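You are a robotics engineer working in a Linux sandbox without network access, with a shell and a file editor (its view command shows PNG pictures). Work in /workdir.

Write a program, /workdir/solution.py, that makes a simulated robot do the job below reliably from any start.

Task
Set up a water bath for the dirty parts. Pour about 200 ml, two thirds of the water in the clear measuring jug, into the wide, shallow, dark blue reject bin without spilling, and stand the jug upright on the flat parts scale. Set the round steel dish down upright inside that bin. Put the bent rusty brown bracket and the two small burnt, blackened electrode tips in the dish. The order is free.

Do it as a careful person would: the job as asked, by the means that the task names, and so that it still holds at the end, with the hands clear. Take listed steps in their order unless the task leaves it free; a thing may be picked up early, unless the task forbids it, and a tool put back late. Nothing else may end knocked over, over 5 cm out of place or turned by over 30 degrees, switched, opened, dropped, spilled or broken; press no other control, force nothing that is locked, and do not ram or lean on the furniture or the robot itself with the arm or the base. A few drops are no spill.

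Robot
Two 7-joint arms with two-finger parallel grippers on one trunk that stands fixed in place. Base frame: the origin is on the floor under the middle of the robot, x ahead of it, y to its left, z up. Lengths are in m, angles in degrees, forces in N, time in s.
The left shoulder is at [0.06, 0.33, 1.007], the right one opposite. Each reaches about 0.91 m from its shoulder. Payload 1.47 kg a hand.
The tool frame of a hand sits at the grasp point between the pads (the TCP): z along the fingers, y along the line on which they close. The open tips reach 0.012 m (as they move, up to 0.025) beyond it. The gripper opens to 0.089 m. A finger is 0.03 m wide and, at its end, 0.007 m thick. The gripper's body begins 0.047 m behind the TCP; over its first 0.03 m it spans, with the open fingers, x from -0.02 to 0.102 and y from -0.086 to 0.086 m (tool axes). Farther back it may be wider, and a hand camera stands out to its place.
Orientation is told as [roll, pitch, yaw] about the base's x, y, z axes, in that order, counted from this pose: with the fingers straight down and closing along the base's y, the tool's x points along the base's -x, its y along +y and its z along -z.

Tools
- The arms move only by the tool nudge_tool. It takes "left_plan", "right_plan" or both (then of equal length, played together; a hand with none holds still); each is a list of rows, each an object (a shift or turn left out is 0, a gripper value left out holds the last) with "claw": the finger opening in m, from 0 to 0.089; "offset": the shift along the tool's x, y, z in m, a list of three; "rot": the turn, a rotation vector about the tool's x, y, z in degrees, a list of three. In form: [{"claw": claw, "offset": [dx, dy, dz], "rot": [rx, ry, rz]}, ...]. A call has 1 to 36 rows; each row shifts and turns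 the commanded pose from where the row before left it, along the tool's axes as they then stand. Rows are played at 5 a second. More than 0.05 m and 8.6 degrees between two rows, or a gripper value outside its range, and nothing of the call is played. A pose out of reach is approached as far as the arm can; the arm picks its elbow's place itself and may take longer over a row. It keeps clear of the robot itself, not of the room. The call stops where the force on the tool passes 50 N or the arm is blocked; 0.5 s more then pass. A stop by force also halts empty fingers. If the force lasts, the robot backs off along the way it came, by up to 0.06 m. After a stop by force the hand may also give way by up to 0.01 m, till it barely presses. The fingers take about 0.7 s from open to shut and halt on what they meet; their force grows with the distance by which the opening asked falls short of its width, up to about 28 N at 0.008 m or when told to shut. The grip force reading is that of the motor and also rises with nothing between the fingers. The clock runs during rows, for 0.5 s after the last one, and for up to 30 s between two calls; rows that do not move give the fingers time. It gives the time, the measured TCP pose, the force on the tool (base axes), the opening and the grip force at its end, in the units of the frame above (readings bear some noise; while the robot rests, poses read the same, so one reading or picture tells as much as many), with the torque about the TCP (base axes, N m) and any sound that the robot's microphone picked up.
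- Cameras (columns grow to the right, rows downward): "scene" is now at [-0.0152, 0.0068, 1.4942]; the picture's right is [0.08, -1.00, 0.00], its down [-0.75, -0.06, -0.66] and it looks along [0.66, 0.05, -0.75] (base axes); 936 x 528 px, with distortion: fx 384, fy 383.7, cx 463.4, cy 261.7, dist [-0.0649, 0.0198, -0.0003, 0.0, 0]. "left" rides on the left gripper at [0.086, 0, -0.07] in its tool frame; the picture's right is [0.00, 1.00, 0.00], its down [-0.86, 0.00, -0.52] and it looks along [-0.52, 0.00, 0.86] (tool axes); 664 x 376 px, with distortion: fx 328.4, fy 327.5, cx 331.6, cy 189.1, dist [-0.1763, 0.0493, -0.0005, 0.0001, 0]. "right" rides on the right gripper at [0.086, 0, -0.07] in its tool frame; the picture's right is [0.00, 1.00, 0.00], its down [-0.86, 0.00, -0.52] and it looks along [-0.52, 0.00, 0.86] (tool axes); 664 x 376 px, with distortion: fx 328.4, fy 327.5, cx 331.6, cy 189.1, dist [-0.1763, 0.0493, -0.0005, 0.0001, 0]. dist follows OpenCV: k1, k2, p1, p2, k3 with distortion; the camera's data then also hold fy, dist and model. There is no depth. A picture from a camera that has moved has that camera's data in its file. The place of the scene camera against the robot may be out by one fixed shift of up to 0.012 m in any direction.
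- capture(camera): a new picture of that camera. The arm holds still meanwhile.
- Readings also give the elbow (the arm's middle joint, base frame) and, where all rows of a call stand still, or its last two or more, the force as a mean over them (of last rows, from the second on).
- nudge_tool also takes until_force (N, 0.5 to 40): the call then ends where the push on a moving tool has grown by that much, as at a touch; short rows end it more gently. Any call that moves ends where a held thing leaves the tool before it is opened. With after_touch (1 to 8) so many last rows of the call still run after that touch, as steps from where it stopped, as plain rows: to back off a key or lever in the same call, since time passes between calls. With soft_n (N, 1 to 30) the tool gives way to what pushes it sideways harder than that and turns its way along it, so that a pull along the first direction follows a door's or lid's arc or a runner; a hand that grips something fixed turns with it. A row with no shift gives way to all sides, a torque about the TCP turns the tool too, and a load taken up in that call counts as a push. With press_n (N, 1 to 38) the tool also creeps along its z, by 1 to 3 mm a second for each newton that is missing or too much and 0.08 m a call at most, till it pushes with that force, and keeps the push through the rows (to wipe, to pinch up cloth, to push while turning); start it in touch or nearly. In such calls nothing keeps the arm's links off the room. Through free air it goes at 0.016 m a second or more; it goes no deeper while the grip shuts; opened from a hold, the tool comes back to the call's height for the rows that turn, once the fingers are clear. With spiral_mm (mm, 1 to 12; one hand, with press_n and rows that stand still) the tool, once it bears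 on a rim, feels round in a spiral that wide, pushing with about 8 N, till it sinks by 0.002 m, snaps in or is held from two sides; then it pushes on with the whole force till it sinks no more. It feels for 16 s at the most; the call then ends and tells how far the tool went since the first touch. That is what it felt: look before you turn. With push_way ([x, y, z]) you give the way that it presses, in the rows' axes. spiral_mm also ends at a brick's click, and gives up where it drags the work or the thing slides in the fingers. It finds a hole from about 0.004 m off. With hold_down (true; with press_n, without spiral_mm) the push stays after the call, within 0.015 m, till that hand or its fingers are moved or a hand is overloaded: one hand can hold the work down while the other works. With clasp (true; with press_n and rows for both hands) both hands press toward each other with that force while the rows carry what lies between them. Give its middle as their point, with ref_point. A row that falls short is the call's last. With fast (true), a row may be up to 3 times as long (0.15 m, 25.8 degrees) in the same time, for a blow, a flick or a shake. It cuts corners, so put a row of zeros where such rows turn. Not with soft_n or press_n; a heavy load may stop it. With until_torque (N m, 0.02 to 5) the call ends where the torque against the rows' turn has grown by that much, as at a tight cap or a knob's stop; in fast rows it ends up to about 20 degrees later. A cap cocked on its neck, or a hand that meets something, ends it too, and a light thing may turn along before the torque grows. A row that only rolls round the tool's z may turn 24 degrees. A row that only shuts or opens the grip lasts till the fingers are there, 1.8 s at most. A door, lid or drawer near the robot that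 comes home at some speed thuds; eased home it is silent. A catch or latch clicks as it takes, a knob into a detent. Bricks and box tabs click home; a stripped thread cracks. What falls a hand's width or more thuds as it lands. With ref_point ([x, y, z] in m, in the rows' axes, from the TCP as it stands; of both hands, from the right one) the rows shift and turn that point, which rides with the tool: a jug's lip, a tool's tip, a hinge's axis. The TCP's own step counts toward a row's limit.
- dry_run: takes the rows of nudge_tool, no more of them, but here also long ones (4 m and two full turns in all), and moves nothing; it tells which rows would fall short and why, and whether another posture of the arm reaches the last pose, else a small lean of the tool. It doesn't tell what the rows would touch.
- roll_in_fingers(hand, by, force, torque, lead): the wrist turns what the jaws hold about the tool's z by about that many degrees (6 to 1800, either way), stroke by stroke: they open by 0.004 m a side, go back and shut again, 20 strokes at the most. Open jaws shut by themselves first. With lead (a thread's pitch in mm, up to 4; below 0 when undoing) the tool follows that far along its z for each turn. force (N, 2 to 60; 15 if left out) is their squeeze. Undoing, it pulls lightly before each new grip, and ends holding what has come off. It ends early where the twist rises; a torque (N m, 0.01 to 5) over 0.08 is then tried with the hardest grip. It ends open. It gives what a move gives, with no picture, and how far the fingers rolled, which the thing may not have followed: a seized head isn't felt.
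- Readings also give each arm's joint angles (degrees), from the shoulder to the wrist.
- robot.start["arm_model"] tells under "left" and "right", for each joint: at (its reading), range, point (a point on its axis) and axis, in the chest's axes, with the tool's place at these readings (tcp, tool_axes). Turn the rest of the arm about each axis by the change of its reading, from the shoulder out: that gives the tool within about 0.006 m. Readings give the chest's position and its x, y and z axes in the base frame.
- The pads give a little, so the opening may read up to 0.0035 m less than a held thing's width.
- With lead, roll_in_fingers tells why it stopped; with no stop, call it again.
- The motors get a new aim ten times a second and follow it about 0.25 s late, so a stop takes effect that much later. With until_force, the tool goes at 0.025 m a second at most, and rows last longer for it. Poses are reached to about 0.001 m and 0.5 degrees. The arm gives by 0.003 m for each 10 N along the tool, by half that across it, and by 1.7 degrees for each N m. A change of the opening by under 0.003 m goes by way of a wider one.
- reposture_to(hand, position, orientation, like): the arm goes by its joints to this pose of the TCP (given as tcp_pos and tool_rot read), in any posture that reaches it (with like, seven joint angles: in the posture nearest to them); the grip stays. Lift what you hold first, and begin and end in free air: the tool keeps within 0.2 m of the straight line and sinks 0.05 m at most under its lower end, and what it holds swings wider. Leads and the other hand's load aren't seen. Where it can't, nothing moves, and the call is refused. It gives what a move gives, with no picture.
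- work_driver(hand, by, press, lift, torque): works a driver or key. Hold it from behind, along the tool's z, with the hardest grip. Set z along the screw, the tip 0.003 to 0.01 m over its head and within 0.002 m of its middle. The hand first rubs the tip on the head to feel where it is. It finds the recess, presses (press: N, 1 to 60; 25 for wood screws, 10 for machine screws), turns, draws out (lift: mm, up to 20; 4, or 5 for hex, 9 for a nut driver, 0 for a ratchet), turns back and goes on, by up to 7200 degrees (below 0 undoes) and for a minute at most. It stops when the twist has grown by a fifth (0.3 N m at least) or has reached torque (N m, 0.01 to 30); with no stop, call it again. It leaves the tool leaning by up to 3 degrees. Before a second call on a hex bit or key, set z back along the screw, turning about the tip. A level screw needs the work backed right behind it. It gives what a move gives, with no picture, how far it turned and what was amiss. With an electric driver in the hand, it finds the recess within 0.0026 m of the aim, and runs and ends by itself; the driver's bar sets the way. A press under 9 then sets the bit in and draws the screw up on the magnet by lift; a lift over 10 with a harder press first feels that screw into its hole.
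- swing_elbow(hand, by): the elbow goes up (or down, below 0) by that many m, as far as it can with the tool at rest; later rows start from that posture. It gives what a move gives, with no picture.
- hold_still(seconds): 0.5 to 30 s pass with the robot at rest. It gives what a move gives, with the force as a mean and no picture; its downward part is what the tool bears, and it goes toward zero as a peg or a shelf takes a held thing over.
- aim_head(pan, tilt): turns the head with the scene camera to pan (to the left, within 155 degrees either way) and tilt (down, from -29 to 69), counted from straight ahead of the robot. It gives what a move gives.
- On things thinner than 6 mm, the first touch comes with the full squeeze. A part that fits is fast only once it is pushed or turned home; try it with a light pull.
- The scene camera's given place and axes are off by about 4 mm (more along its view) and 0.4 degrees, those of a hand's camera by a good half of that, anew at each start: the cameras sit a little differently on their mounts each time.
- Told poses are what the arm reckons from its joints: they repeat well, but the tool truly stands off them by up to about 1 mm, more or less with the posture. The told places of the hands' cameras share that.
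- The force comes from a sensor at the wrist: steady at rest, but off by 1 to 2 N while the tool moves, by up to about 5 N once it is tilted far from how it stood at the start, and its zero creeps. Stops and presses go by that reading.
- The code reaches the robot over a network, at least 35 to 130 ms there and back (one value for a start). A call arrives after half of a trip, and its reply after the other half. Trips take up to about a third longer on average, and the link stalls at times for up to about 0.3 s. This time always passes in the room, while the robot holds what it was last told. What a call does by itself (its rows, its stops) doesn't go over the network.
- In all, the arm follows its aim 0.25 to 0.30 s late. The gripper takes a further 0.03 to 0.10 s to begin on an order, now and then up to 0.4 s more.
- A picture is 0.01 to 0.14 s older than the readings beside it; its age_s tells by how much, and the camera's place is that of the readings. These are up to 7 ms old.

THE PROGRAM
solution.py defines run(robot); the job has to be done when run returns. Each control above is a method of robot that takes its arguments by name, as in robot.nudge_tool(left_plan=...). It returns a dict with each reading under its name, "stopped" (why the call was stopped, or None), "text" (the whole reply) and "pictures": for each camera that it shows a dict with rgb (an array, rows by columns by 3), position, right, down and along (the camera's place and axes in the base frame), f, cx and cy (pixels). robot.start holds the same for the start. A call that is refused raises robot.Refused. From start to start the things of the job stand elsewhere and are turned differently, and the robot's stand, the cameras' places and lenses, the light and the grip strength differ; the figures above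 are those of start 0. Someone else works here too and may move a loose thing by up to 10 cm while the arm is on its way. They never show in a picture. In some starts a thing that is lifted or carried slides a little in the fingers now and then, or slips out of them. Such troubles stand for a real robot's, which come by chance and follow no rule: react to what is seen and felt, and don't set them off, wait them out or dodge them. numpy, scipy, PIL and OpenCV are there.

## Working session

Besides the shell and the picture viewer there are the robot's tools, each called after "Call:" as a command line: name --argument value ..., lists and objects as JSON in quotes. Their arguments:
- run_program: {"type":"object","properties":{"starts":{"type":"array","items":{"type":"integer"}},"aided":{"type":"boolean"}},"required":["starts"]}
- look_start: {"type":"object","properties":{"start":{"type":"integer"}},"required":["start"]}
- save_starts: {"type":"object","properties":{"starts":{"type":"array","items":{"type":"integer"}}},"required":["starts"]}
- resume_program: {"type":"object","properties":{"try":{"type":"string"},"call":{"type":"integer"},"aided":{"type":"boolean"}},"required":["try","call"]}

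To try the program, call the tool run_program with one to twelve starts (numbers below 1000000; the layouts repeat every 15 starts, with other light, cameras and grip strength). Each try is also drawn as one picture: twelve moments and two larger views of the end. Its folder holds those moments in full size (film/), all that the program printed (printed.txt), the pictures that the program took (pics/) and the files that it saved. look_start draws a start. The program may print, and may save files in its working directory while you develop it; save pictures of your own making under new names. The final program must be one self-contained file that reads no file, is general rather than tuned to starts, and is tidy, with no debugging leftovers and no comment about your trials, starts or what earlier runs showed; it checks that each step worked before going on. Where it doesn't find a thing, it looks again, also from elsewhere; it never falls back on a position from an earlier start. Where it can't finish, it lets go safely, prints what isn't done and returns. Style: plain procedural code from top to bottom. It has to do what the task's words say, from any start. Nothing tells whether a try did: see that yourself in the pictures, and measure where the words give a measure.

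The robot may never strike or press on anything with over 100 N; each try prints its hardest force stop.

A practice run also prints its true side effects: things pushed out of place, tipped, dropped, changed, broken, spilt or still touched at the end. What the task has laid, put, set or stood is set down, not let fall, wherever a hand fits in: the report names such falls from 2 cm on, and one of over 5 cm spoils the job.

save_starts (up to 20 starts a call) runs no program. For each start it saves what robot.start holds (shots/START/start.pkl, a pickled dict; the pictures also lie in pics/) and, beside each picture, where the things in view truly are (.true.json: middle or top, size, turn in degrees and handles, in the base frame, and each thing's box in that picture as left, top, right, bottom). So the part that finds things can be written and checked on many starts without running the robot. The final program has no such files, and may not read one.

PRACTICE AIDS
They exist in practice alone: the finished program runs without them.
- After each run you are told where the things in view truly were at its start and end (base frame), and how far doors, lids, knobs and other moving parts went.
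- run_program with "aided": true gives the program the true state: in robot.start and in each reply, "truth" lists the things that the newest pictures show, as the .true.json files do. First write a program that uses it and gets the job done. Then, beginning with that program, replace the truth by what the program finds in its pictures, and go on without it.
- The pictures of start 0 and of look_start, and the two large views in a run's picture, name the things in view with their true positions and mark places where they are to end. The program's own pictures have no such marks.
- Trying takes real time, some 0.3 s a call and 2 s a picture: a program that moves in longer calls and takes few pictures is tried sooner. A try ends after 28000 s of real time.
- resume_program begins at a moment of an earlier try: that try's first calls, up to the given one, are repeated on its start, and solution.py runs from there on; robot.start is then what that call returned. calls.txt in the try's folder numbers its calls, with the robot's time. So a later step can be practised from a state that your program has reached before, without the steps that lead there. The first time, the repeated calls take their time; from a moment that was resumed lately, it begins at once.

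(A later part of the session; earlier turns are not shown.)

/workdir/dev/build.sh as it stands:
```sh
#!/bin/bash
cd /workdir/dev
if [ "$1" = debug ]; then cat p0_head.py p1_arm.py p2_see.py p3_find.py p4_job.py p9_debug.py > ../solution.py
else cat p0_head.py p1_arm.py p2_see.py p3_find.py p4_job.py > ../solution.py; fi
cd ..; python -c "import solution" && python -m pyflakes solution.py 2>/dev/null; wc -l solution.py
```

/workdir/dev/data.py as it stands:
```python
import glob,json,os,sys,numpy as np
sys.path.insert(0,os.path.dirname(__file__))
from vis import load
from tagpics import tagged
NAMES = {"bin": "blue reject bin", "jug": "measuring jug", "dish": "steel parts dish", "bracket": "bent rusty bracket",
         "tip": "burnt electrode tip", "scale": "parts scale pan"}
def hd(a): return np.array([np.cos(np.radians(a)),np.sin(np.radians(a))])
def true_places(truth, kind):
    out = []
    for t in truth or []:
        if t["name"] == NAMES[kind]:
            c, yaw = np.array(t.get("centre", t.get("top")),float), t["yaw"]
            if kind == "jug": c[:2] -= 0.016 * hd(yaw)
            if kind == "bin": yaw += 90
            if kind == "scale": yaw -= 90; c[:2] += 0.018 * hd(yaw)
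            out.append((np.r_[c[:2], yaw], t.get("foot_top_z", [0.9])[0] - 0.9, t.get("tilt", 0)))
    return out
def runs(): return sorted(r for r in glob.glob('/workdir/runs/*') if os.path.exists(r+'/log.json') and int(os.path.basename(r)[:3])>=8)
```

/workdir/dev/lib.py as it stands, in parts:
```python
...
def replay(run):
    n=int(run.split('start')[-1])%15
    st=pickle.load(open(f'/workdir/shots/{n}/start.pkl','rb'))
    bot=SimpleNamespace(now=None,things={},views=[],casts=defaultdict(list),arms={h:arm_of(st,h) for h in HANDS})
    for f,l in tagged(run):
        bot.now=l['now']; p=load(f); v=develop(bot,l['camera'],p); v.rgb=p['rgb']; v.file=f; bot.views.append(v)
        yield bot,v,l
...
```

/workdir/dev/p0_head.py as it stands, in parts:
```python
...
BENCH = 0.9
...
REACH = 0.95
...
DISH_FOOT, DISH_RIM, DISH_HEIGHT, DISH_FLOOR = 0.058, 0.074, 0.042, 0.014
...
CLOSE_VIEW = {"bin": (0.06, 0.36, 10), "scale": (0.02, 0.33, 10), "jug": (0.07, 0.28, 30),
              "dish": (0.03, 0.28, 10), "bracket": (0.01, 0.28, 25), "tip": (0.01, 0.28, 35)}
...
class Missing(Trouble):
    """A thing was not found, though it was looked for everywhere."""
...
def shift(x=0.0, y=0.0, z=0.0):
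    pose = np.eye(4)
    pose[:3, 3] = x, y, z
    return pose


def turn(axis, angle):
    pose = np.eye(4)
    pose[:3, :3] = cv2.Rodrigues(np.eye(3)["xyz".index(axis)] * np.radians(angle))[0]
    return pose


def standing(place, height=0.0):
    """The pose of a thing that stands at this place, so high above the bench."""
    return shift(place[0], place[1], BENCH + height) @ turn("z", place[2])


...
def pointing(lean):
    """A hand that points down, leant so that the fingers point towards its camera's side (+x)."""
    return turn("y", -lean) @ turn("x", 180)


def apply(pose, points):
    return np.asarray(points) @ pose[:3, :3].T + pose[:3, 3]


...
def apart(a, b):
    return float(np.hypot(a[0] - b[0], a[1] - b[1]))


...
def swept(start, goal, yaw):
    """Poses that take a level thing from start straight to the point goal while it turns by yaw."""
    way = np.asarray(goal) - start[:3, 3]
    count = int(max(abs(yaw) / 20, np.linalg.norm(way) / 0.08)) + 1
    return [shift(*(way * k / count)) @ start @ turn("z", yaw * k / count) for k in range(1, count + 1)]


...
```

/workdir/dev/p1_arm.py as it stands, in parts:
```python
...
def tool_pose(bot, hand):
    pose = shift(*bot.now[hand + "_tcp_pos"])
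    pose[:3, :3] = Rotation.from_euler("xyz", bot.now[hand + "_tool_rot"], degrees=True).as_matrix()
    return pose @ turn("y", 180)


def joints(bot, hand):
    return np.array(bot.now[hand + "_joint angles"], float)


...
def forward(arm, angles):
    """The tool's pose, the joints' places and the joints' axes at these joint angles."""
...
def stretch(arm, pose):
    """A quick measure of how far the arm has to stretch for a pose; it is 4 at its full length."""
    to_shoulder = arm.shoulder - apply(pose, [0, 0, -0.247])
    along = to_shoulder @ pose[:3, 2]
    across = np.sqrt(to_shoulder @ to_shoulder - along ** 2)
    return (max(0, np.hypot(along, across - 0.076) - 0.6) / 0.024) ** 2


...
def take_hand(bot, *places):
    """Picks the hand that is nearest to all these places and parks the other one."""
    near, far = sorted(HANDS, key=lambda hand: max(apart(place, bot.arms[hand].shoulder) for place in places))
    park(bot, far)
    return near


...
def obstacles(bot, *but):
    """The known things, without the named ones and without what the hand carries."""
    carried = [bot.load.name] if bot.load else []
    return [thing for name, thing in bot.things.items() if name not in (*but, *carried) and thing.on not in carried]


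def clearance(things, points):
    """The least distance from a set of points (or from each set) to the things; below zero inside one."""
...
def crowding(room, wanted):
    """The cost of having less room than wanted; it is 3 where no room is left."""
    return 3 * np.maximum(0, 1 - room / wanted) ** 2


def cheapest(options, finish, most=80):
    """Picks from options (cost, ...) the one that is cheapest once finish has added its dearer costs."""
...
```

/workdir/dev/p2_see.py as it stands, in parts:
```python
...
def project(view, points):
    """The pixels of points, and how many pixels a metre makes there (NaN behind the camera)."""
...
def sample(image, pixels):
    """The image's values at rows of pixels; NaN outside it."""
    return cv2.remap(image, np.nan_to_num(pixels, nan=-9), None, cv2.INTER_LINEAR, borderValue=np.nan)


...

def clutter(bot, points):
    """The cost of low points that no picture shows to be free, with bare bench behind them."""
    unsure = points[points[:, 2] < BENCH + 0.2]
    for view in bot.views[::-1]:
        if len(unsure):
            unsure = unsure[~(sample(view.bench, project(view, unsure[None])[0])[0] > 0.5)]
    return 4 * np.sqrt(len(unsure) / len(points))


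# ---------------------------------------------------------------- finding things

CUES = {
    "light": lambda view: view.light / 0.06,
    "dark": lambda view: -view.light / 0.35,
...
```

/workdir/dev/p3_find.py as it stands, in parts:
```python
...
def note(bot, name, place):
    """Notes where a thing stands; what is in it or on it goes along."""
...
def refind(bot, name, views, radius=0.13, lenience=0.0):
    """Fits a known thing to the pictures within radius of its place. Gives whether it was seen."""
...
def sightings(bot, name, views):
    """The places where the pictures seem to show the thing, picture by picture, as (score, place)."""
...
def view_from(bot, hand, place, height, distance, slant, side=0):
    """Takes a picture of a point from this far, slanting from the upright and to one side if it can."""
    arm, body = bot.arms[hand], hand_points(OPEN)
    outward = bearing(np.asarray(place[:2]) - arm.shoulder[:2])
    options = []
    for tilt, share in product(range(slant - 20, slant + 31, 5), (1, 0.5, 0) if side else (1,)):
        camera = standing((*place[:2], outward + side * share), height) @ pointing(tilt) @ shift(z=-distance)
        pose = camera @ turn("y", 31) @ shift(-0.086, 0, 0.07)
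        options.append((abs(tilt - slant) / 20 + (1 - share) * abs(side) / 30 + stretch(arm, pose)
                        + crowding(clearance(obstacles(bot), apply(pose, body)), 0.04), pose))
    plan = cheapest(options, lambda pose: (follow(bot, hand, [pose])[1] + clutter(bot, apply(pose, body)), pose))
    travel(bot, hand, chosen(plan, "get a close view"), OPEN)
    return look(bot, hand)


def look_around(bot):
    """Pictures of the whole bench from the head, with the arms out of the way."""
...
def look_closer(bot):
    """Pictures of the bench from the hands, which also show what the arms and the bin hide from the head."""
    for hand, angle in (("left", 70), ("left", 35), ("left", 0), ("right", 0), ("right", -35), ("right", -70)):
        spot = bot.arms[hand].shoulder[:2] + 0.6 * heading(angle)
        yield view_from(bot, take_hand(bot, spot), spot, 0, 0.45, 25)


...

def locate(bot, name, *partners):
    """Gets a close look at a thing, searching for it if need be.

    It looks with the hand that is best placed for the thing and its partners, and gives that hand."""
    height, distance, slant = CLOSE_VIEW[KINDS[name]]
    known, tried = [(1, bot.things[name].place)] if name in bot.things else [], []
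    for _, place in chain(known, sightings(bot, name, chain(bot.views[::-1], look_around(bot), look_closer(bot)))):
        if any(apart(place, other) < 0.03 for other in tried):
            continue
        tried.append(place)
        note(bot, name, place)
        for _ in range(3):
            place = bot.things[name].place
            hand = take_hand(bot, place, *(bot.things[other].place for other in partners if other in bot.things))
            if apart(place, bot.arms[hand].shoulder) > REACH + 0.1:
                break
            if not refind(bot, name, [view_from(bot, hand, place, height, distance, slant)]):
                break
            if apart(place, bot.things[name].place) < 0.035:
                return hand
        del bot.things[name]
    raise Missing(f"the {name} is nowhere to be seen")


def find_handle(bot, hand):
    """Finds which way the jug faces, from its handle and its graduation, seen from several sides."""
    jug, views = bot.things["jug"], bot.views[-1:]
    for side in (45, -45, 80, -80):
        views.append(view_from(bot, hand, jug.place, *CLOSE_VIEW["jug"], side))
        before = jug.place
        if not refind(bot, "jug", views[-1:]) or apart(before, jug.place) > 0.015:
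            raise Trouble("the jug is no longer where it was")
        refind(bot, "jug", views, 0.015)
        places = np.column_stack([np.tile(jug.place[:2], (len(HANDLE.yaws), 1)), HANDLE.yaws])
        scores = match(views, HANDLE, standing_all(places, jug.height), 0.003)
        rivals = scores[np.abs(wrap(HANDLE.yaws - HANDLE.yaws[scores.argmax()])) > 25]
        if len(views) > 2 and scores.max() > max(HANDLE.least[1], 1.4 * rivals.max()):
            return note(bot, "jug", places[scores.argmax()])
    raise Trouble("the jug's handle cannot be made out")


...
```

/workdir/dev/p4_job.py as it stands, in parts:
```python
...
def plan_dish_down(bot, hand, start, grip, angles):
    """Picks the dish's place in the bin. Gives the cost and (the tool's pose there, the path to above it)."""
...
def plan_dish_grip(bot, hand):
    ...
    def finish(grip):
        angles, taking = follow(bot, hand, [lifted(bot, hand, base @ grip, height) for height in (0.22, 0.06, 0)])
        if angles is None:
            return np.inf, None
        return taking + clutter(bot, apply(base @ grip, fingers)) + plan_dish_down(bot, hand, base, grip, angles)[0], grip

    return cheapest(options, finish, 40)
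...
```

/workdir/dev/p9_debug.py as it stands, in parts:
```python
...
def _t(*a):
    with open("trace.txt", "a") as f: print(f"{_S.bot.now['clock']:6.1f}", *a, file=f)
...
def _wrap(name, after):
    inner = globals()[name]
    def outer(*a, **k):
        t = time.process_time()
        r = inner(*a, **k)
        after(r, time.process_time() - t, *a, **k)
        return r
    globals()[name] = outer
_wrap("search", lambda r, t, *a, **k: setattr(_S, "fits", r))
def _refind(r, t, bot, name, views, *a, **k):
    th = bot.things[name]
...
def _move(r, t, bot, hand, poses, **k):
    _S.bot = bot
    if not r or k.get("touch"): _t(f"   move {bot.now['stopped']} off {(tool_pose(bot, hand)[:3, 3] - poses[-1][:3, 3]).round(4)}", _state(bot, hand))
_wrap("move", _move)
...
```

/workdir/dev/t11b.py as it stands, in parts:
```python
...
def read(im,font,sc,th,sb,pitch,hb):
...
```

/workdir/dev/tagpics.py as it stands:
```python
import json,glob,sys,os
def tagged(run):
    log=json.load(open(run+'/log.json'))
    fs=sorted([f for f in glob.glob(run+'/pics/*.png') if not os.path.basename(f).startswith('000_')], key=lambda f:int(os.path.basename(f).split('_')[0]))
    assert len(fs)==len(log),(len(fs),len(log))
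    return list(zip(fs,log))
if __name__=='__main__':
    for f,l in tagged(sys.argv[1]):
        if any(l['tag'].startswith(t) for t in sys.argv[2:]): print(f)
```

View /workdir/m.png

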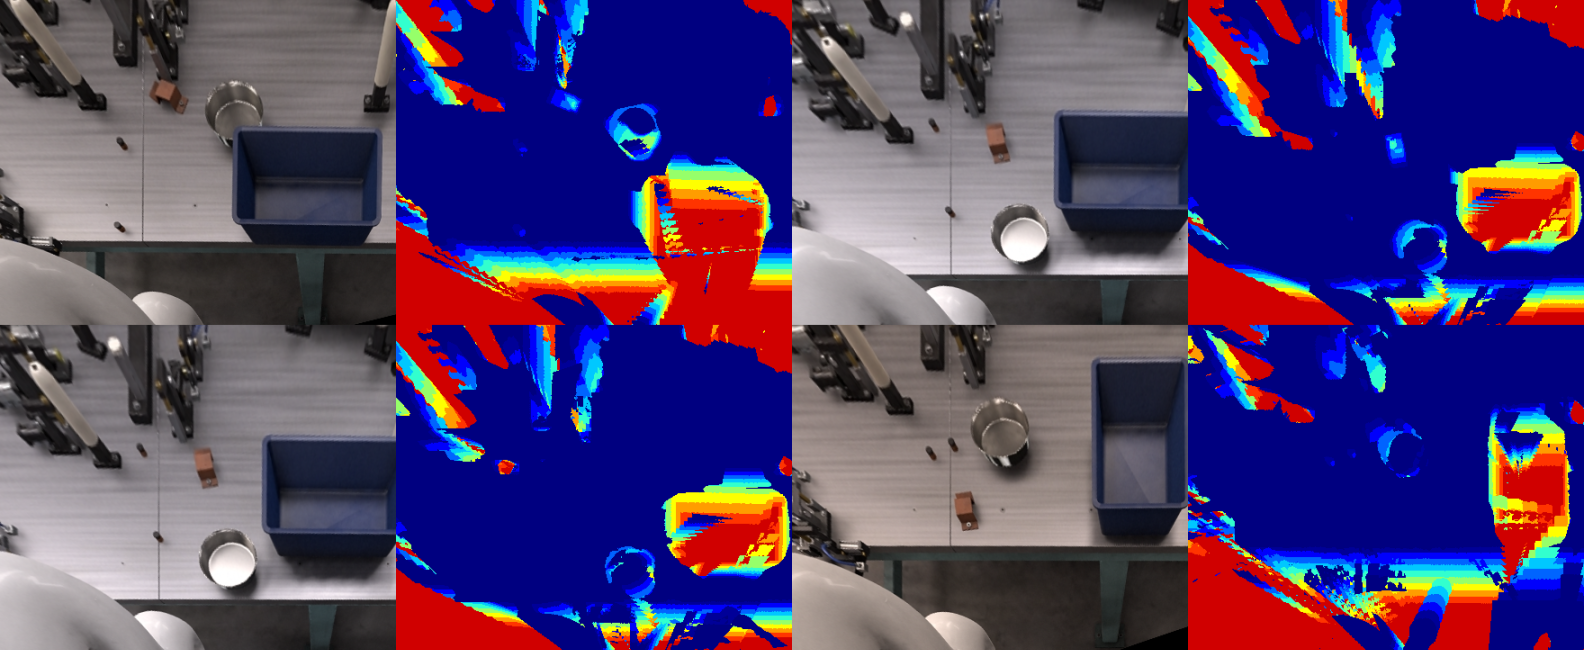

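```bash
cd /workdir/dev; python - <<'EOF'
p='p2_see.py'; s=open(p).read()
old=s[s.index('def clutter'):s.index('# ---------------------------------------------------------------- finding things')]
new='''def clutter(bot, points):
    """The cost of low points that may lie in something unknown.

    A point is free if a picture shows bare bench behind it, or behind the space under it."""
    unsure = points[points[:, 2] < BENCH + 0.2]
    for share, view in product((0.05, 1, 0.5, 0.25, 0.75), bot.views[::-1]):
        if len(unsure):
            under = unsure * (1, 1, share) + (0, 0, BENCH * (1 - share))
            unsure = unsure[~(sample(view.bench, project(view, under[None])[0])[0] > 0.5)]
    return min(4, 0.4 * np.sqrt(len(unsure)))


'''
s=s.replace(old,new); open(p,'w').write(s)
p='p0_head.py'; s=open(p).read()
s=s.replace("np.linalg.norm(way) / 0.08)) + 1","np.linalg.norm(way) / 0.04)) + 1"); open(p,'w').write(s)
p='p4_job.py'; s=open(p).read()
s=s.replace('''        return taking + clutter(bot, apply(base @ grip, fingers)) + plan_dish_down(bot, hand, base, grip, angles)[0], grip
''','''        outside = fingers[np.hypot(*apply(grip, fingers)[:, :2].T) > DISH_RIM + 0.008]
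        return taking + clutter(bot, apply(base @ grip, outside)) + plan_dish_down(bot, hand, base, grip, angles)[0], grip
''')
open(p,'w').write(s)
p='p3_find.py'; s=open(p).read()
old=s[s.index('    for tilt, share in product(range(slant'):s.index('    plan = cheapest(options, lambda pose')]
new='''    for tilt, share, farther in product(range(slant - 20, slant + 31, 5), (1, 0.5, 0) if side else (1,), (1, 1.3, 1.7)):
        camera = standing((*place[:2], outward + side * share), height) @ pointing(tilt) @ shift(z=-distance * farther)
        pose = camera @ turn("y", 31) @ shift(-0.086, 0, 0.07)
        options.append((abs(tilt - slant) / 15 + (1 - share) * abs(side) / 30 + 5 * (farther - 1) + stretch(arm, pose)
                        + crowding(clearance(obstacles(bot), apply(pose, body)), 0.04), pose))
'''
s=s.replace(old,new)
old=s[s.index('def locate('):s.index('def find_handle')]
new='''def close_in(bot, name, partners):
    """Looks closely at where a thing is thought to be and follows it up. Gives the hand that saw it, or None."""
    thing, sides = bot.things[name], [0, 60]
    for _ in range(5):
        place = thing.place
        hand = take_hand(bot, place, *(bot.things[other].place for other in partners if other in bot.things))
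        if not sides or apart(place, bot.arms[hand].shoulder) > REACH + 0.1:
            return None
        if not refind(bot, name, [view_from(bot, hand, place, *CLOSE_VIEW[thing.kind], sides[0])]):
            del sides[0]
        elif apart(place, thing.place) < 0.035:
            return hand


def locate(bot, name, *partners):
    """Gets a close look at a thing, searching for it if need be.

    It looks with the hand that is best placed for the thing and its partners, and gives that hand."""
    known, tried = [(1, bot.things[name].place)] if name in bot.things else [], []
    for _, place in chain(known, sightings(bot, name, chain(bot.views[::-1], look_around(bot), look_closer(bot)))):
        if all(apart(place, other) > 0.03 for other in tried):
            tried.append(place)
            note(bot, name, place)
            hand = close_in(bot, name, partners)
            if hand:
                return hand
            del bot.things[name]
    raise Missing(f"the {name} is nowhere to be seen")


'''
s=s.replace(old,new); open(p,'w').write(s)
p='p9_debug.py'; s=open(p).read()
s=s.replace('''_wrap("search", lambda r, t, *a, **k: setattr(_S, "fits", r))''','''_wrap("search", lambda r, t, *a, **k: setattr(_S, "fits", r))
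_wrap("doubted", lambda r, t, *a, **k: setattr(_S, "fits", r))''')
s=s.replace('''    globals()[name] = outer''','''    outer.__name__ = name
    globals()[name] = outer''')
s=s.replace('''_t(f"   move {bot.now['stopped']} off''','''_t(f"   move {(bot.now['stopped'] or '').split(': ')[-1][:45]} off''')
open(p,'w').write(s)
EOF
./build.sh debug
```

```text
1389 solution.py
```

Call:
run_program --starts '[22,24,25,26,27,29,31,15]' --aided true

```text
start 22: the program ran to its end; ended at 338 s after 202 calls; force stops 0; side effects: none; picture: runs/012_start22/film.png
truly, at the start (base frame, m): measuring jug middle [0.517, -0.33, 0.972], turned -164.0 degrees; blue reject bin middle [0.512, 0.05, 0.95], turned 180.0 degrees; parts scale pan top [0.592, -0.544, 0.918], turned 90.0 degrees; steel parts dish middle [0.739, 0.242, 0.921], turned -123.0 degrees; reject bin top [0.512, 0.05, 0.904], turned 180.0 degrees; bent rusty bracket middle [0.819, 0.434, 0.911], turned 68.0 degrees; burnt electrode tip middle [0.462, 0.566, 0.909], turned 140.0 degrees; burnt electrode tip middle [0.689, 0.56, 0.909], turned 55.0 degrees
truly, at the end (base frame, m): measuring jug middle [0.591, -0.561, 0.99], turned -83.0 degrees; blue reject bin middle [0.512, 0.05, 0.95], turned 179.0 degrees; parts scale pan top [0.592, -0.544, 0.918], turned 90.0 degrees; steel parts dish middle [0.519, -0.004, 0.925], turned -137.0 degrees; reject bin top [0.512, 0.05, 0.904], turned 179.0 degrees; bent rusty bracket middle [0.527, -0.018, 0.929], turned 39.0 degrees; burnt electrode tip middle [0.508, 0.035, 0.927], turned 53.0 degrees; burnt electrode tip middle [0.481, 0.006, 0.927], turned 1.0 degrees
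truly, parts that move: parts scale tare button slides from 0 (shut) to 2 (open) mm: -0 at the start, -0 to -0 on the way, -0 at the end
Trouble: the fingers got no hold of the bracket.
The water bath is set up.
clock 337.6 pictures 42 water 94

start 24: the program ran to its end; ended at 303 s after 181 calls; force stops 0; side effects: none; picture: runs/012_start24/film.png
truly, at the start (base frame, m): measuring jug middle [0.534, -0.11, 0.972], turned 152.0 degrees; blue reject bin middle [0.616, 0.174, 0.95], turned -110.0 degrees; parts scale pan top [0.592, -0.304, 0.918], turned 90.0 degrees; steel parts dish middle [0.588, 0.489, 0.921], turned 8.0 degrees; reject bin top [0.616, 0.174, 0.904], turned -110.0 degrees; bent rusty bracket middle [0.9, 0.336, 0.911], turned -32.0 degrees; burnt electrode tip middle [0.464, 0.527, 0.909], turned -145.0 degrees; burnt electrode tip middle [0.485, 0.731, 0.909], turned 93.0 degrees
truly, at the end (base frame, m): measuring jug middle [0.586, -0.287, 0.99], turned 91.0 degrees; blue reject bin middle [0.616, 0.174, 0.95], turned -110.0 degrees; parts scale pan top [0.592, -0.304, 0.918], turned 90.0 degrees; steel parts dish middle [0.642, 0.161, 0.925], turned -67.0 degrees; reject bin top [0.616, 0.174, 0.904], turned -110.0 degrees; bent rusty bracket middle [0.631, 0.168, 0.929], turned -106.0 degrees; burnt electrode tip middle [0.669, 0.142, 0.927], turned 168.0 degrees; burnt electrode tip middle [0.677, 0.177, 0.927], turned 31.0 degrees
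truly, parts that move: parts scale tare button slides from 0 (shut) to 2 (open) mm: -0 at the start, -0 to -0 on the way, -0 at the end
The water bath is set up.
clock 303.3 pictures 38 water 92

start 25: the program ran to its end; ended at 310 s after 185 calls; force stops 0; side effects: none; picture: runs/012_start25/film.png
truly, at the start (base frame, m): measuring jug middle [0.591, -0.395, 0.972], turned 151.0 degrees; blue reject bin middle [0.513, -0.141, 0.95], turned 105.0 degrees; parts scale pan top [0.542, -0.635, 0.918], turned 90.0 degrees; steel parts dish middle [0.526, 0.12, 0.921], turned -90.0 degrees; reject bin top [0.513, -0.141, 0.904], turned 105.0 degrees; bent rusty bracket middle [0.783, 0.158, 0.911], turned -27.0 degrees; burnt electrode tip middle [0.532, 0.457, 0.909], turned -69.0 degrees; burnt electrode tip middle [0.61, 0.322, 0.909], turned 44.0 degrees
truly, at the end (base frame, m): measuring jug middle [0.53, -0.629, 0.99], turned 133.0 degrees; blue reject bin middle [0.513, -0.141, 0.95], turned 105.0 degrees; parts scale pan top [0.542, -0.635, 0.918], turned 90.0 degrees; steel parts dish middle [0.542, -0.131, 0.925], turned -94.0 degrees; reject bin top [0.513, -0.141, 0.904], turned 105.0 degrees; bent rusty bracket middle [0.547, -0.123, 0.929], turned -29.0 degrees; burnt electrode tip middle [0.516, -0.155, 0.927], turned -31.0 degrees; burnt electrode tip middle [0.55, -0.173, 0.927], turned 133.0 degrees
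truly, parts that move: parts scale tare button slides from 0 (shut) to 2 (open) mm: -0 at the start, -0 to -0 on the way, -0 at the end
The water bath is set up.
clock 310.1 pictures 40 water 113

start 26: the program ran to its end; ended at 340 s after 199 calls; force stops 0; side effects: none; picture: runs/012_start26/film.png
truly, at the start (base frame, m): measuring jug middle [0.694, -0.334, 0.972], turned -79.0 degrees; blue reject bin middle [0.708, 0.007, 0.95], turned -91.0 degrees; parts scale pan top [0.624, -0.53, 0.918], turned 90.0 degrees; steel parts dish middle [0.641, 0.207, 0.921], turned -89.0 degrees; reject bin top [0.708, 0.007, 0.904], turned -91.0 degrees; bent rusty bracket middle [0.757, 0.326, 0.911], turned 91.0 degrees; burnt electrode tip middle [0.579, 0.564, 0.909], turned -159.0 degrees; burnt electrode tip middle [0.812, 0.322, 0.909], turned -169.0 degrees
truly, at the end (base frame, m): measuring jug middle [0.639, -0.542, 0.99], turned -43.0 degrees; blue reject bin middle [0.708, 0.007, 0.95], turned -91.0 degrees; parts scale pan top [0.624, -0.53, 0.918], turned 90.0 degrees; steel parts dish middle [0.762, 0.008, 0.925], turned -70.0 degrees; reject bin top [0.708, 0.007, 0.904], turned -91.0 degrees; bent rusty bracket middle [0.777, 0.01, 0.929], turned 111.0 degrees; burnt electrode tip middle [0.73, 0.007, 0.927], turned -165.0 degrees; burnt electrode tip middle [0.741, -0.017, 0.927], turned 137.0 degrees
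truly, parts that move: parts scale tare button slides from 0 (shut) to 2 (open) mm: -0 at the start, -0 to -0 on the way, -0 at the end
Trouble: the fingers got no hold of the bracket.
The water bath is set up.
clock 340.1 pictures 42 water 95

start 27: the program ran to its end; ended at 390 s after 232 calls; force stops 0; side effects: none; picture: runs/012_start27/film.png
truly, at the start (base frame, m): measuring jug middle [0.565, -0.055, 0.972], turned 2.0 degrees; blue reject bin middle [0.579, 0.231, 0.95], turned -176.0 degrees; parts scale pan top [0.642, -0.259, 0.918], turned 90.0 degrees; steel parts dish middle [0.63, 0.521, 0.921], turned 90.0 degrees; reject bin top [0.579, 0.231, 0.904], turned -176.0 degrees; bent rusty bracket middle [0.835, 0.328, 0.911], turned -95.0 degrees; burnt electrode tip middle [0.57, 0.697, 0.909], turned 150.0 degrees; burnt electrode tip middle [0.513, 0.542, 0.909], turned -65.0 degrees
truly, at the end (base frame, m): measuring jug middle [0.661, -0.261, 0.99], turned -3.0 degrees; blue reject bin middle [0.579, 0.231, 0.95], turned -176.0 degrees; parts scale pan top [0.642, -0.259, 0.918], turned 90.0 degrees; steel parts dish middle [0.586, 0.203, 0.925], turned 17.0 degrees; reject bin top [0.579, 0.231, 0.904], turned -176.0 degrees; bent rusty bracket middle [0.582, 0.212, 0.929], turned -169.0 degrees; burnt electrode tip middle [0.622, 0.188, 0.927], turned 29.0 degrees; burnt electrode tip middle [0.59, 0.167, 0.927], turned -164.0 degrees
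truly, parts that move: parts scale tare button slides from 0 (shut) to 2 (open) mm: -0 at the start, -0 to -0 on the way, -0 at the end
Trouble: something is in the way under the second tip.
Trouble: the left hand was stopped in row 11 (left hand): the held thing left the tool; the commanded pose is now the measured one.
The water bath is set up.
clock 390.2 pictures 47 water 91

start 29: the program ran to its end; ended at 354 s after 202 calls; force stops 0; side effects: none; picture: runs/012_start29/film.png
truly, at the start (base frame, m): measuring jug middle [0.575, -0.119, 0.972], turned -180.0 degrees; blue reject bin middle [0.568, 0.16, 0.95], turned -158.0 degrees; parts scale pan top [0.592, -0.318, 0.918], turned 90.0 degrees; steel parts dish middle [0.502, 0.467, 0.921], turned -73.0 degrees; reject bin top [0.568, 0.16, 0.904], turned -158.0 degrees; bent rusty bracket middle [0.754, 0.462, 0.911], turned 50.0 degrees; burnt electrode tip middle [0.704, 0.56, 0.909], turned -23.0 degrees; burnt electrode tip middle [0.636, 0.685, 0.909], turned -19.0 degrees
truly, at the end (base frame, m): measuring jug middle [0.581, -0.303, 0.99], turned 120.0 degrees; blue reject bin middle [0.568, 0.16, 0.95], turned -158.0 degrees; parts scale pan top [0.592, -0.318, 0.918], turned 90.0 degrees; steel parts dish middle [0.56, 0.181, 0.925], turned -135.0 degrees; reject bin top [0.568, 0.16, 0.904], turned -158.0 degrees; bent rusty bracket middle [0.562, 0.189, 0.929], turned -13.0 degrees; burnt electrode tip middle [0.56, 0.148, 0.927], turned -133.0 degrees; burnt electrode tip middle [0.525, 0.159, 0.927], turned -10.0 degrees
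truly, parts that move: parts scale tare button slides from 0 (shut) to 2 (open) mm: -0 at the start, -0 to -0 on the way, -0 at the end
Trouble: the bracket is no longer where it was.
The water bath is set up.
clock 354.3 pictures 44 water 93

start 31: the program ran to its end; ended at 283 s after 179 calls; force stops 0; side effects: none; picture: runs/012_start31/film.png
truly, at the start (base frame, m): measuring jug middle [0.68, 0.274, 0.972], turned -122.0 degrees; blue reject bin middle [0.426, 0.494, 0.95], turned -24.0 degrees; parts scale pan top [0.783, 0.124, 0.918], turned 135.0 degrees; steel parts dish middle [0.223, 0.668, 0.921], turned 135.0 degrees; reject bin top [0.426, 0.494, 0.904], turned -24.0 degrees; burnt electrode tip middle [0.132, 0.814, 0.909], turned 32.0 degrees
truly, at the end (base frame, m): measuring jug middle [0.786, 0.105, 0.99], turned -87.0 degrees; blue reject bin middle [0.426, 0.494, 0.95], turned -24.0 degrees; parts scale pan top [0.783, 0.124, 0.918], turned 135.0 degrees; steel parts dish middle [0.415, 0.473, 0.925], turned 129.0 degrees; reject bin top [0.426, 0.494, 0.904], turned -24.0 degrees; bent rusty bracket middle [0.417, 0.483, 0.929], turned -17.0 degrees; burnt electrode tip middle [0.416, 0.433, 0.927], turned -122.0 degrees; burnt electrode tip middle [0.386, 0.443, 0.927], turned 5.0 degrees
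truly, parts that move: parts scale tare button slides from 0 (shut) to 2 (open) mm: -0 at the start, -0 to -0 on the way, -0 at the end
The water bath is set up.
clock 283.0 pictures 41 water 97

start 15: the program ran to its end; ended at 395 s after 247 calls; force stops 0; side effects: none; picture: runs/012_start15/film.png
truly, at the start (base frame, m): measuring jug middle [0.67, -0.281, 0.972], turned 46.0 degrees; blue reject bin middle [0.659, -0.05, 0.95], turned -89.0 degrees; parts scale pan top [0.642, -0.5, 0.918], turned 90.0 degrees; steel parts dish middle [0.749, 0.303, 0.921], turned -133.0 degrees; reject bin top [0.659, -0.05, 0.904], turned -89.0 degrees; bent rusty bracket middle [0.569, 0.41, 0.911], turned 8.0 degrees; burnt electrode tip middle [0.747, 0.446, 0.909], turned 48.0 degrees; burnt electrode tip middle [0.724, 0.506, 0.909], turned -165.0 degrees
truly, at the end (base frame, m): measuring jug middle [0.645, -0.484, 0.99], turned 64.0 degrees; blue reject bin middle [0.659, -0.05, 0.95], turned -89.0 degrees; parts scale pan top [0.642, -0.5, 0.918], turned 90.0 degrees; steel parts dish middle [0.684, -0.056, 0.925], turned -158.0 degrees; reject bin top [0.659, -0.05, 0.904], turned -89.0 degrees; bent rusty bracket middle [0.693, -0.044, 0.929], turned -17.0 degrees; burnt electrode tip middle [0.695, -0.097, 0.927], turned -39.0 degrees; burnt electrode tip middle [0.655, -0.088, 0.927], turned -148.0 degrees
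truly, parts that move: parts scale tare button slides from 0 (shut) to 2 (open) mm: -0 at the start, -0 to -0 on the way, -0 at the end
Trouble: the right arm finds no way (it found no way there; nothing moved).
The water bath is set up.
clock 395.3 pictures 54 water 117
```

```bash
cd /workdir/runs; for s in 22 26 27 29 15; do echo "=== $s"; grep -n -B7 -A9 TROUBLE 012_start$s/trace.txt | cut -c1-200 | grep -v "== "; done; grep -h DISPLAY 012_*/trace.txt | tr '\n' ' '
```

```text
=== 22
47- 122.1    grip opening 0.072 clutter 1.13 0.1s
48- 122.1    plan take the bracket: cost 3.84
49- 128.5 look #14 left grasp<outer
50- 128.5    refind bracket True [ 0.822  0.439 67.5  ] on bench err 6mm yaw -0 | 0.81@0 0.67@15 0.26@25 0.26@25 0.0s
51- 130.2 look #15 left grasp<outer
52- 130.2    refind bracket True [ 0.822  0.439 67.5  ] on bench err 6mm yaw -0 | 0.81@0 0.28@33 0.28@33 0.28@33 0.0s
53- 132.1    move the force on the tool changed by as much as w off [ 0.001 -0.005  0.061] tcp [0.82  0.426 0.99 ] z [ 0.34  0.75 -0.57] gap 0.072 F [0.3, 0.6, -0.3] q [10, 51, -10, 55, -51, 63, 92]
54: 132.9 !! TROUBLE Trouble('the fingers got no hold of the bracket')
55- 138.7 look #16 left view_from<close_in
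56- 138.7    refind dish True [0.741 0.24  0.   ] on bench err 3mm | 0.87@0 0.45@6 0.27@18 0.25@30 0.0s
57- 142.7 look #17 left view_from<close_in
58- 142.7    refind bracket True [ 0.823  0.432 67.5  ] on bench err 5mm yaw -0 | 0.75@0 0.56@15 0.48@20 0.26@19 0.0s
59- 142.7    grip opening 0.076 clutter 2.74 0.1s
60- 142.7    plan take the bracket: cost 4.17
61- 149.1 look #18 left grasp<outer
62- 149.1    refind bracket True [ 0.82   0.432 67.5  ] on bench err 2mm yaw -0 | 0.81@0 0.63@16 0.39@16 0.27@25 0.0s
63- 153.2    move  off [-0.001 -0.001 -0.   ] tcp [0.815 0.433 0.936] z [ 0.59 -0.25 -0.77] gap 0.076 F [-1.4, 0.5, -1.3] q [-17, 41, 8, 78, 32, 32, -58]
=== 26
46- 124.7    refind bracket True [ 0.758  0.323 91.25 ] on bench err 3mm yaw 0 | 0.77@0 0.50@14 0.48@13 0.27@13 0.0s
47- 124.7    refind second tip True [0.81 0.32 0.  ] on bench err 3mm | 0.68@0 0.59@3 0.18@49 0.14@76 0.0s
48- 124.7    grip opening 0.076 clutter 2.00 0.1s
49- 124.7    plan take the bracket: cost 2.80
50- 130.6 look #14 left grasp<outer
51- 130.6    refind bracket True [ 0.756  0.324 91.25 ] on bench err 2mm yaw 0 | 0.77@0 0.30@15 0.30@15 0.30@15 0.0s
52- 135.0    move the force on the tool changed by as much as w off [0.    0.    0.006] tcp [0.754 0.324 0.942] z [ 0.35  0.   -0.94] gap 0.0759 F [0.0, 0.2, 0.7] q [1, 31, 0, 85, 0, 43, 2]
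53: 140.3 !! TROUBLE Trouble('the fingers got no hold of the bracket')
54- 145.6 look #15 left view_from<close_in
55- 145.6    refind dish True [0.643 0.203 0.   ] on bench err 5mm | 0.80@0 0.34@14 0.33@9 0.33@21 0.0s
56- 151.4 look #16 left view_from<close_in
57- 151.4    refind bracket True [ 0.777  0.301 93.75 ] on bench err 3mm yaw 1 | 0.73@0 0.46@18 0.36@19 0.25@14 0.0s
58- 151.4    refind second tip False [0.81 0.32 0.  ] on bench err 3mm | 0.28@1 0.09@71 0.08@55 -0.01@55 0.0s
59- 151.4    grip opening 0.076 clutter 1.65 0.1s
60- 151.4    plan take the bracket: cost 2.45
61- 157.3 look #17 left grasp<outer
62- 157.3    refind bracket True [ 0.775  0.302 93.75 ] on bench err 2mm yaw 1 | 0.77@0 0.50@18 0.46@16 0.31@15 0.0s
=== 27
92- 216.0    GRASPED second tip tcp [0.573 0.697 0.928] z [-0. -0. -1.] gap 0.0175 F [-0.2, 0.2, 0.2] q [-36, 34, 0, 76, 0, 70, 0]
93- 216.0    lay room -0.0004 carry 0.070 tilt 0 0.6s
94- 216.0    plan reach into the dish: cost 3.78
95- 221.5 look #26 left lay_part<achieve
96- 221.5    refind dish True [0.63  0.519 0.   ] on bench err 2mm | 0.62@0 0.37@8 0.33@31 0.30@23 0.0s
97- 225.4    move the force on the tool changed by as much as w off [-0.001 -0.     0.023] tcp [0.67  0.533 0.957] z [ 0.   -0.01 -1.  ] gap 0.0175 F [0.0, 0.2, 0.8] q [-17, 36, -3, 68, 2, 76, 46]
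98- 226.5    move the force on the tool changed by as much as w off [-0.     0.     0.023] tcp [0.67  0.533 0.957] z [ 0.   -0.01 -1.  ] gap 0.0175 F [-0.1, 0.0, 0.7] q [-17, 36, -3, 68, 2, 76, 46]
99: 226.5 !! TROUBLE Trouble('something is in the way under the second tip')
100- 237.3    move the force on the tool changed by as much as w off [ 0.001 -0.     0.008] tcp [0.573 0.697 0.928] z [-0.  0. -1.] gap 0.0175 F [0.5, -0.1, 0.4] q [-34, 34, -3, 76, 1, 70, -1]
101- 246.4 look #27 left view_from<close_in
102- 246.4    refind dish True [0.631 0.521 0.   ] on bench err 1mm | 0.79@0 0.56@5 0.36@21 0.33@18 0.0s
103- 251.2 look #28 left view_from<close_in
104- 251.2    refind second tip True [ 0.571  0.694 -0.1  ] on bench err 2mm | 0.80@0 0.59@6 -0.58@105 -0.58@116 0.0s
105- 251.2    grip opening 0.046 clutter 0.00 0.2s
106- 251.2    plan take the second tip: cost 0.00
107- 258.7 look #29 left grasp<outer
108- 258.7    refind second tip True [ 0.573  0.696 -0.1  ] on bench err 2mm | 0.87@0 0.57@6 0.47@6 0.47@6 0.0s
109- 263.0    move  off [-0.    -0.     0.001] tcp [0.572 0.696 0.929] z [ 0. -0. -1.] gap 0.0459 F [-0.1, 0.0, 0.0] q [-35, 34, -1, 77, 1, 70, 0]
110- 264.2    GRASPED second tip tcp [0.572 0.696 0.929] z [ 0. -0. -1.] gap 0.0175 F [-0.3, 0.0, 0.1] q [-35, 34, -1, 77, 1, 70, 0]
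111- 264.2    lay room -0.0007 carry 0.070 tilt 0 0.7s
112- 264.2    plan reach into the dish: cost 4.01
113- 267.9    move the held thing left the tool; the commanded p off [-0.043  0.089 -0.002] tcp [0.625 0.589 1.001] z [ 0. -0. -1.] gap 0.0 F [0.5, -0.7, 0.2] q [-28, 31, 5, 69, -3, 80, -19]
114: 267.9 !! TROUBLE Trouble('the left hand was stopped in row 11 (left hand): the held thing left the tool; the commanded pose is now the measured one')
115- 278.0 look #30 left view_from<close_in
116- 278.0    refind dish True [0.631 0.522 0.   ] on bench err 2mm | 0.81@0 0.45@6 0.35@21 0.33@17 0.0s
117- 281.7 look #31 left view_from<close_in
118- 281.7    refind second tip True [  0.584   0.667 -31.901] on bench err 4mm | 0.83@0 0.70@4 0.58@8 -0.31@108 0.0s
119- 287.6 look #32 left view_from<close_in
120- 287.6    refind second tip True [  0.584   0.668 -31.901] on bench err 3mm | 0.79@0 0.63@8 0.57@4 -0.46@94 0.0s
121- 287.6    grip opening 0.046 clutter 0.00 0.2s
122- 287.6    plan take the second tip: cost 0.00
123- 294.3 look #33 left grasp<outer
=== 29
46- 130.3    refind bracket True [ 0.757  0.461 48.75 ] on bench err 3mm yaw -1 | 0.71@0 0.58@16 0.57@11 0.26@38 0.0s
47- 130.3    grip opening 0.072 clutter 0.40 0.1s
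48- 130.3    plan take the bracket: cost 0.66
49- 137.0 look #14 left grasp<outer
50- 137.0    refind bracket True [ 0.766  0.473 51.25 ] on bench err 5mm yaw 2 | 0.73@0 0.58@5 0.34@11 0.26@15 0.0s
51- 138.8 look #15 left grasp<outer
52- 138.8    refind bracket False [ 0.766  0.473 51.25 ] on bench err 70mm yaw -1 | 0.47@51 0.09@31 -0.02@26 -0.11@21 0.0s
53: 138.8 !! TROUBLE Trouble('the bracket is no longer where it was')
54- 145.2 look #16 left view_from<close_in
55- 145.2    refind dish True [0.504 0.465 0.   ] on bench err 3mm | 0.72@0 0.35@7 0.29@24 0.26@17 0.0s
56- 150.0 look #17 left view_from<close_in
57- 150.0    refind bracket True [ 0.816  0.524 51.25 ] on bench err 3mm yaw -1 | 0.66@0 0.61@13 0.48@27 0.34@16 0.0s
58- 155.2 look #18 left view_from<close_in
59- 155.2    refind bracket True [ 0.816  0.524 51.25 ] on bench err 3mm yaw -1 | 0.72@0 0.61@15 0.53@17 0.29@22 0.0s
60- 155.2    grip opening 0.072 clutter 0.00 0.0s
61- 155.2    plan take the bracket: cost 0.85
62- 161.3 look #19 left grasp<outer
=== 15
14-  30.2 look #4 right view_from<close_in
15-  30.2    refind bin True [ 0.653 -0.05   0.   ] on bench err 6mm yaw -1 | 0.69@0 0.46@58 0.44@31 0.32@85 0.1s
16-  32.7 look #5 right view_from<close_in
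17-  32.7    refind jug True [ 0.657 -0.291  0.   ] on bench err 2mm yaw -46 | 0.76@0 0.17@24 0.15@11 0.13@35 0.0s
18-  38.7 look #6 right view_from<find_handle
19-  38.7    refind jug True [ 0.658 -0.291  0.   ] on bench err 2mm yaw -46 | 0.58@0 0.20@13 0.17@28 0.16@14 0.0s
20-  38.7    refind jug True [ 0.657 -0.291  0.   ] on bench err 2mm yaw -46 | 0.66@0 0.66@0 0.66@0 0.66@0 0.0s
21:  40.0 !! TROUBLE Trouble('the right arm finds no way (it found no way there; nothing moved)')
22-  43.7 look #7 right view_from<close_in
23-  43.7    refind scale True [ 0.654 -0.497  0.   ] on bench err 7mm yaw 0 | 0.58@0 0.21@33 0.15@48 0.15@78 0.1s
24-  47.4 look #8 right view_from<close_in
25-  47.4    refind bin True [ 0.655 -0.05   0.375] on bench err 4mm yaw -1 | 0.71@0 0.46@82 0.45@33 0.34@13 0.1s
26-  50.1 look #9 right view_from<close_in
27-  50.1    refind jug True [ 0.657 -0.291  0.   ] on bench err 3mm yaw -46 | 0.71@0 0.15@25 0.12@22 0.10@28 0.0s
28-  55.3 look #10 right view_from<find_handle
29-  55.3    refind jug True [ 0.657 -0.292  0.   ] on bench err 2mm yaw -46 | 0.57@0 0.19@18 0.17@12 0.17@29 0.0s
30-  55.3    refind jug True [ 0.657 -0.291  0.   ] on bench err 2mm yaw -46 | 0.63@0 0.63@0 0.63@0 0.63@0 0.0s
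 123.7    DISPLAY 298  208.9    DISPLAY 277  379.9    DISPLAY 277  104.6    DISPLAY 254  307.7    DISPLAY 254  111.3    DISPLAY 252  284.4    DISPLAY 252  111.8    DISPLAY 273  295.2    DISPLAY 273  111.0    DISPLAY 255  317.6    DISPLAY 255  110.7    DISPLAY 251  369.8    DISPLAY 251  115.5    DISPLAY 253  333.2    DISPLAY 253  101.9    DISPLAY 257  269.4    DISPLAY 257 
```

```bash
cd /workdir/dev; cat > pick.py <<'EOF'
import sys,glob
from tagpics import tagged
from PIL import Image
import numpy as np
ims=[]
cols=int(sys.argv[1]); sc=float(sys.argv[2])
for a in sys.argv[3:]:
    run,ks=a.split(':'); T=tagged(glob.glob('/workdir/runs/'+run)[0])
    for k in ks.split(','):
        im=Image.open(T[int(k)][0]).convert('RGB'); ims.append(im.resize((int(664*sc),int(376*sc))))
w,h=ims[0].size
W=Image.new('RGB',(w*cols,h*((len(ims)+cols-1)//cols)))
for k,i in enumerate(ims): W.paste(i,(k%cols*w,k//cols*h))
W.save('/workdir/m.png')
EOF
python pick.py 3 0.8 012_start22:13,14,18 012_start26:13,14,16 012_start27:22,26,36; cd ../runs; sed -n 1,3p 012_start26/calls.txt | cut -c1-200; awk '$0~/13[0-9]\.[0-9] s|14[01]\.[0-9] s/' 012_start26/calls.txt | cut -c1-220; grep -n -i -B3 -A3 refus 012_start15/calls.txt | cut -c1-330
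```

```text
1 3.9 s reposture_to
2 5.0 s nudge_tool
3 8.6 s reposture_to
67 130.6 s nudge_tool
68 130.8 s capture
69 131.7 s nudge_tool
70 135.0 s nudge_tool
71 136.5 s nudge_tool
72 138.8 s nudge_tool
73 140.3 s nudge_tool
```

View /workdir/m.png

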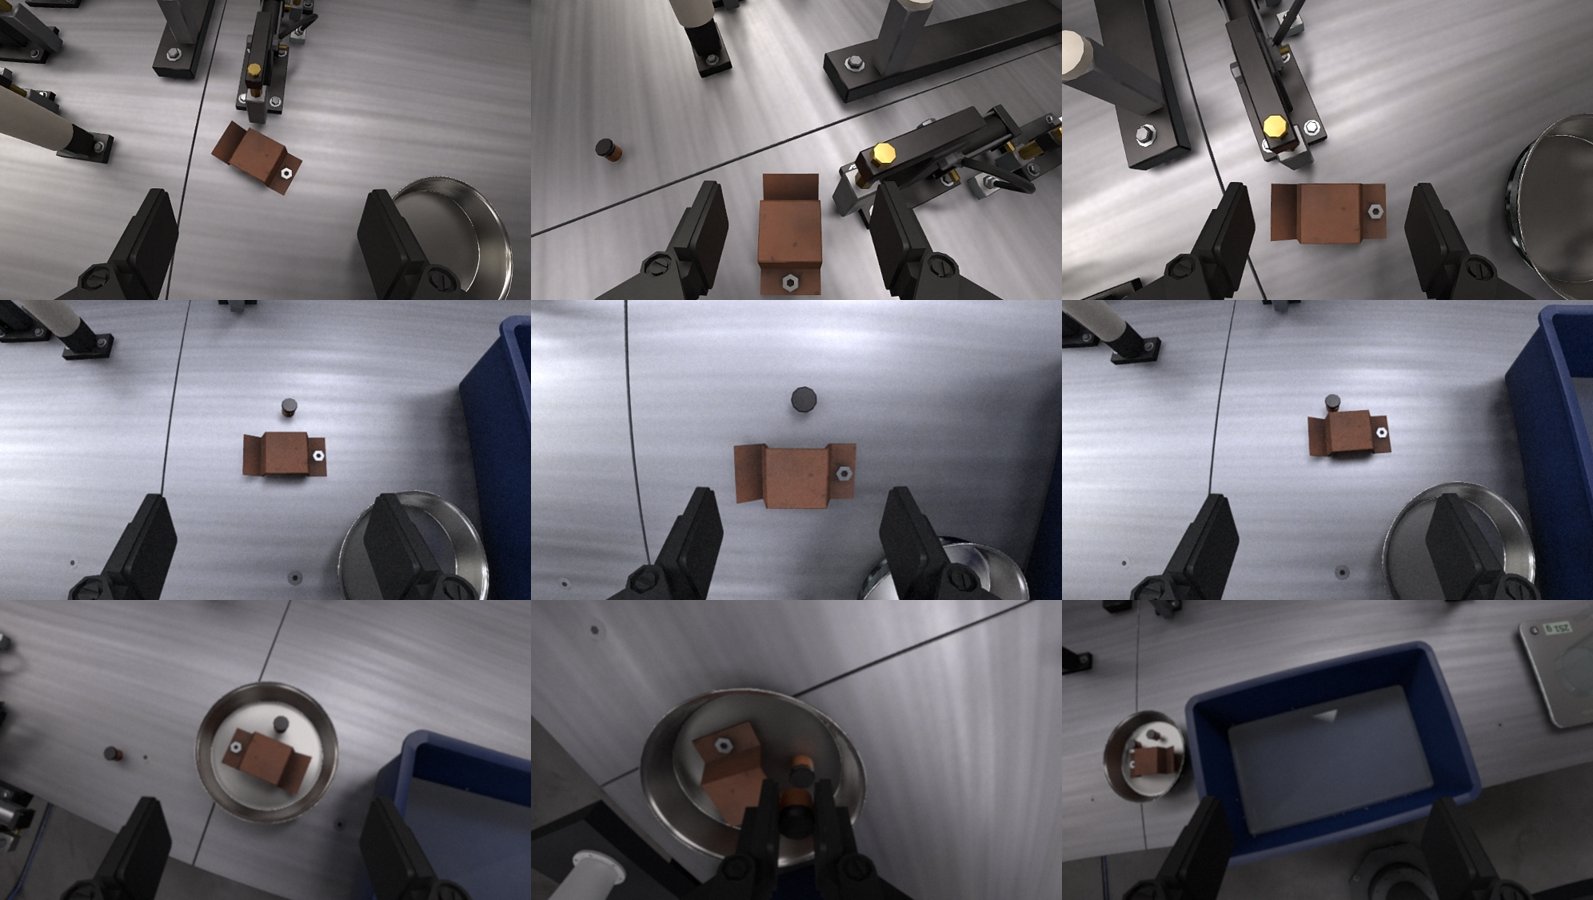

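```bash
cd /workdir/dev; sed -n 26,36p ../runs/012_start15/calls.txt; cat > sw.py <<'EOF'
from lib import *
for k,(bot,v,l) in enumerate(replay('/workdir/runs/012_start15')):
    if k in(5,6,10,11): print(k,joints(bot,'right'),tool_pose(bot,'right')[:3,3],tool_pose(bot,'right')[:3,2],tool_pose(bot,'right')[:3,0])
    if k==6: a=joints(bot,'right')
    if k==11: b=joints(bot,'right'); break
arm=bot.arms['right']
print(arm.range.T)
for t in np.linspace(0,1,5): print(forward(arm,a+(b-a)*t)[0][:3,3])
EOF
python sw.py; grep -c . ../runs/012_start15/calls.txt; sed -n 31,40p ../runs/012_start15/trace.txt | cut -c1-150
```

```text
26 40.0 s nudge_tool
27 42.7 s reposture_to
28 43.7 s nudge_tool
29 43.7 s capture
30 44.8 s nudge_tool
31 46.4 s reposture_to
32 47.4 s nudge_tool
33 47.4 s capture
34 49.2 s reposture_to
35 50.1 s nudge_tool
36 50.2 s capture
5 [  3.  -22.9   0.4 138.5  -0.8  13.4   1. ] [ 0.575 -0.299  1.122] [ 0.776  0.04  -0.629] [0.628 0.035 0.777]
6 [ -25.2   -7.    -0.5  120.5   67.4   65.7 -104.3] [ 0.578 -0.381  1.103] [ 0.579  0.655 -0.485] [0.323 0.362 0.875]
10 [ -24.8   -6.7   -1.1  120.1   67.2   66.4 -104.7] [ 0.577 -0.382  1.104] [ 0.573  0.662 -0.483] [0.316 0.365 0.875]
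11 [ 29.1  -6.8   4.  120.3 -67.1  65.7 104.4] [ 0.567 -0.212  1.103] [ 0.658 -0.579 -0.482] [ 0.362 -0.317  0.876]
[[-175. -116. -175.   -3. -175.  -95. -175.]
 [ 175.  118.  175.  181.  175.  178.  175.]]
[ 0.578 -0.381  1.103]
[ 0.526 -0.311  1.023]
[ 0.5   -0.301  0.993]
[ 0.525 -0.288  1.023]
[ 0.567 -0.212  1.103]
245
  63.3 look #11 right view_from<find_handle
  63.3    refind jug True [ 0.659 -0.29   0.   ] on bench err 3mm yaw -46 | 0.64@0 0.21@15 0.21@11 0.19@16 0.0s
  63.3    refind jug True [ 0.659 -0.29   0.   ] on bench err 2mm yaw -46 | 0.60@0 0.60@0 0.60@0 0.60@0 0.1s
  63.3    handle [ 0.659 -0.29  48.   ] err 2mm yaw 2
  63.3    plan take the jug: cost 0.07
  69.1 look #12 right grasp<outer
  69.1    refind jug True [ 0.654 -0.295 48.   ] on bench err 5mm yaw 2 | 0.55@0 0.55@0 0.55@0 0.55@0 0.0s
  70.8 look #13 right grasp<outer
  70.8    refind jug True [ 0.655 -0.294 48.   ] on bench err 4mm yaw 2 | 0.56@0 0.56@0 0.56@0 0.56@0 0.0s
  75.0    move  off [ 0. -0.  0.] tcp [ 0.629 -0.244  1.019] z [ 0.03 -0.06 -1.  ] gap 0.0355 F [-0.1, 0.1, -0.2] q [10, 18, 0, 85, -4, 75, -17]
```

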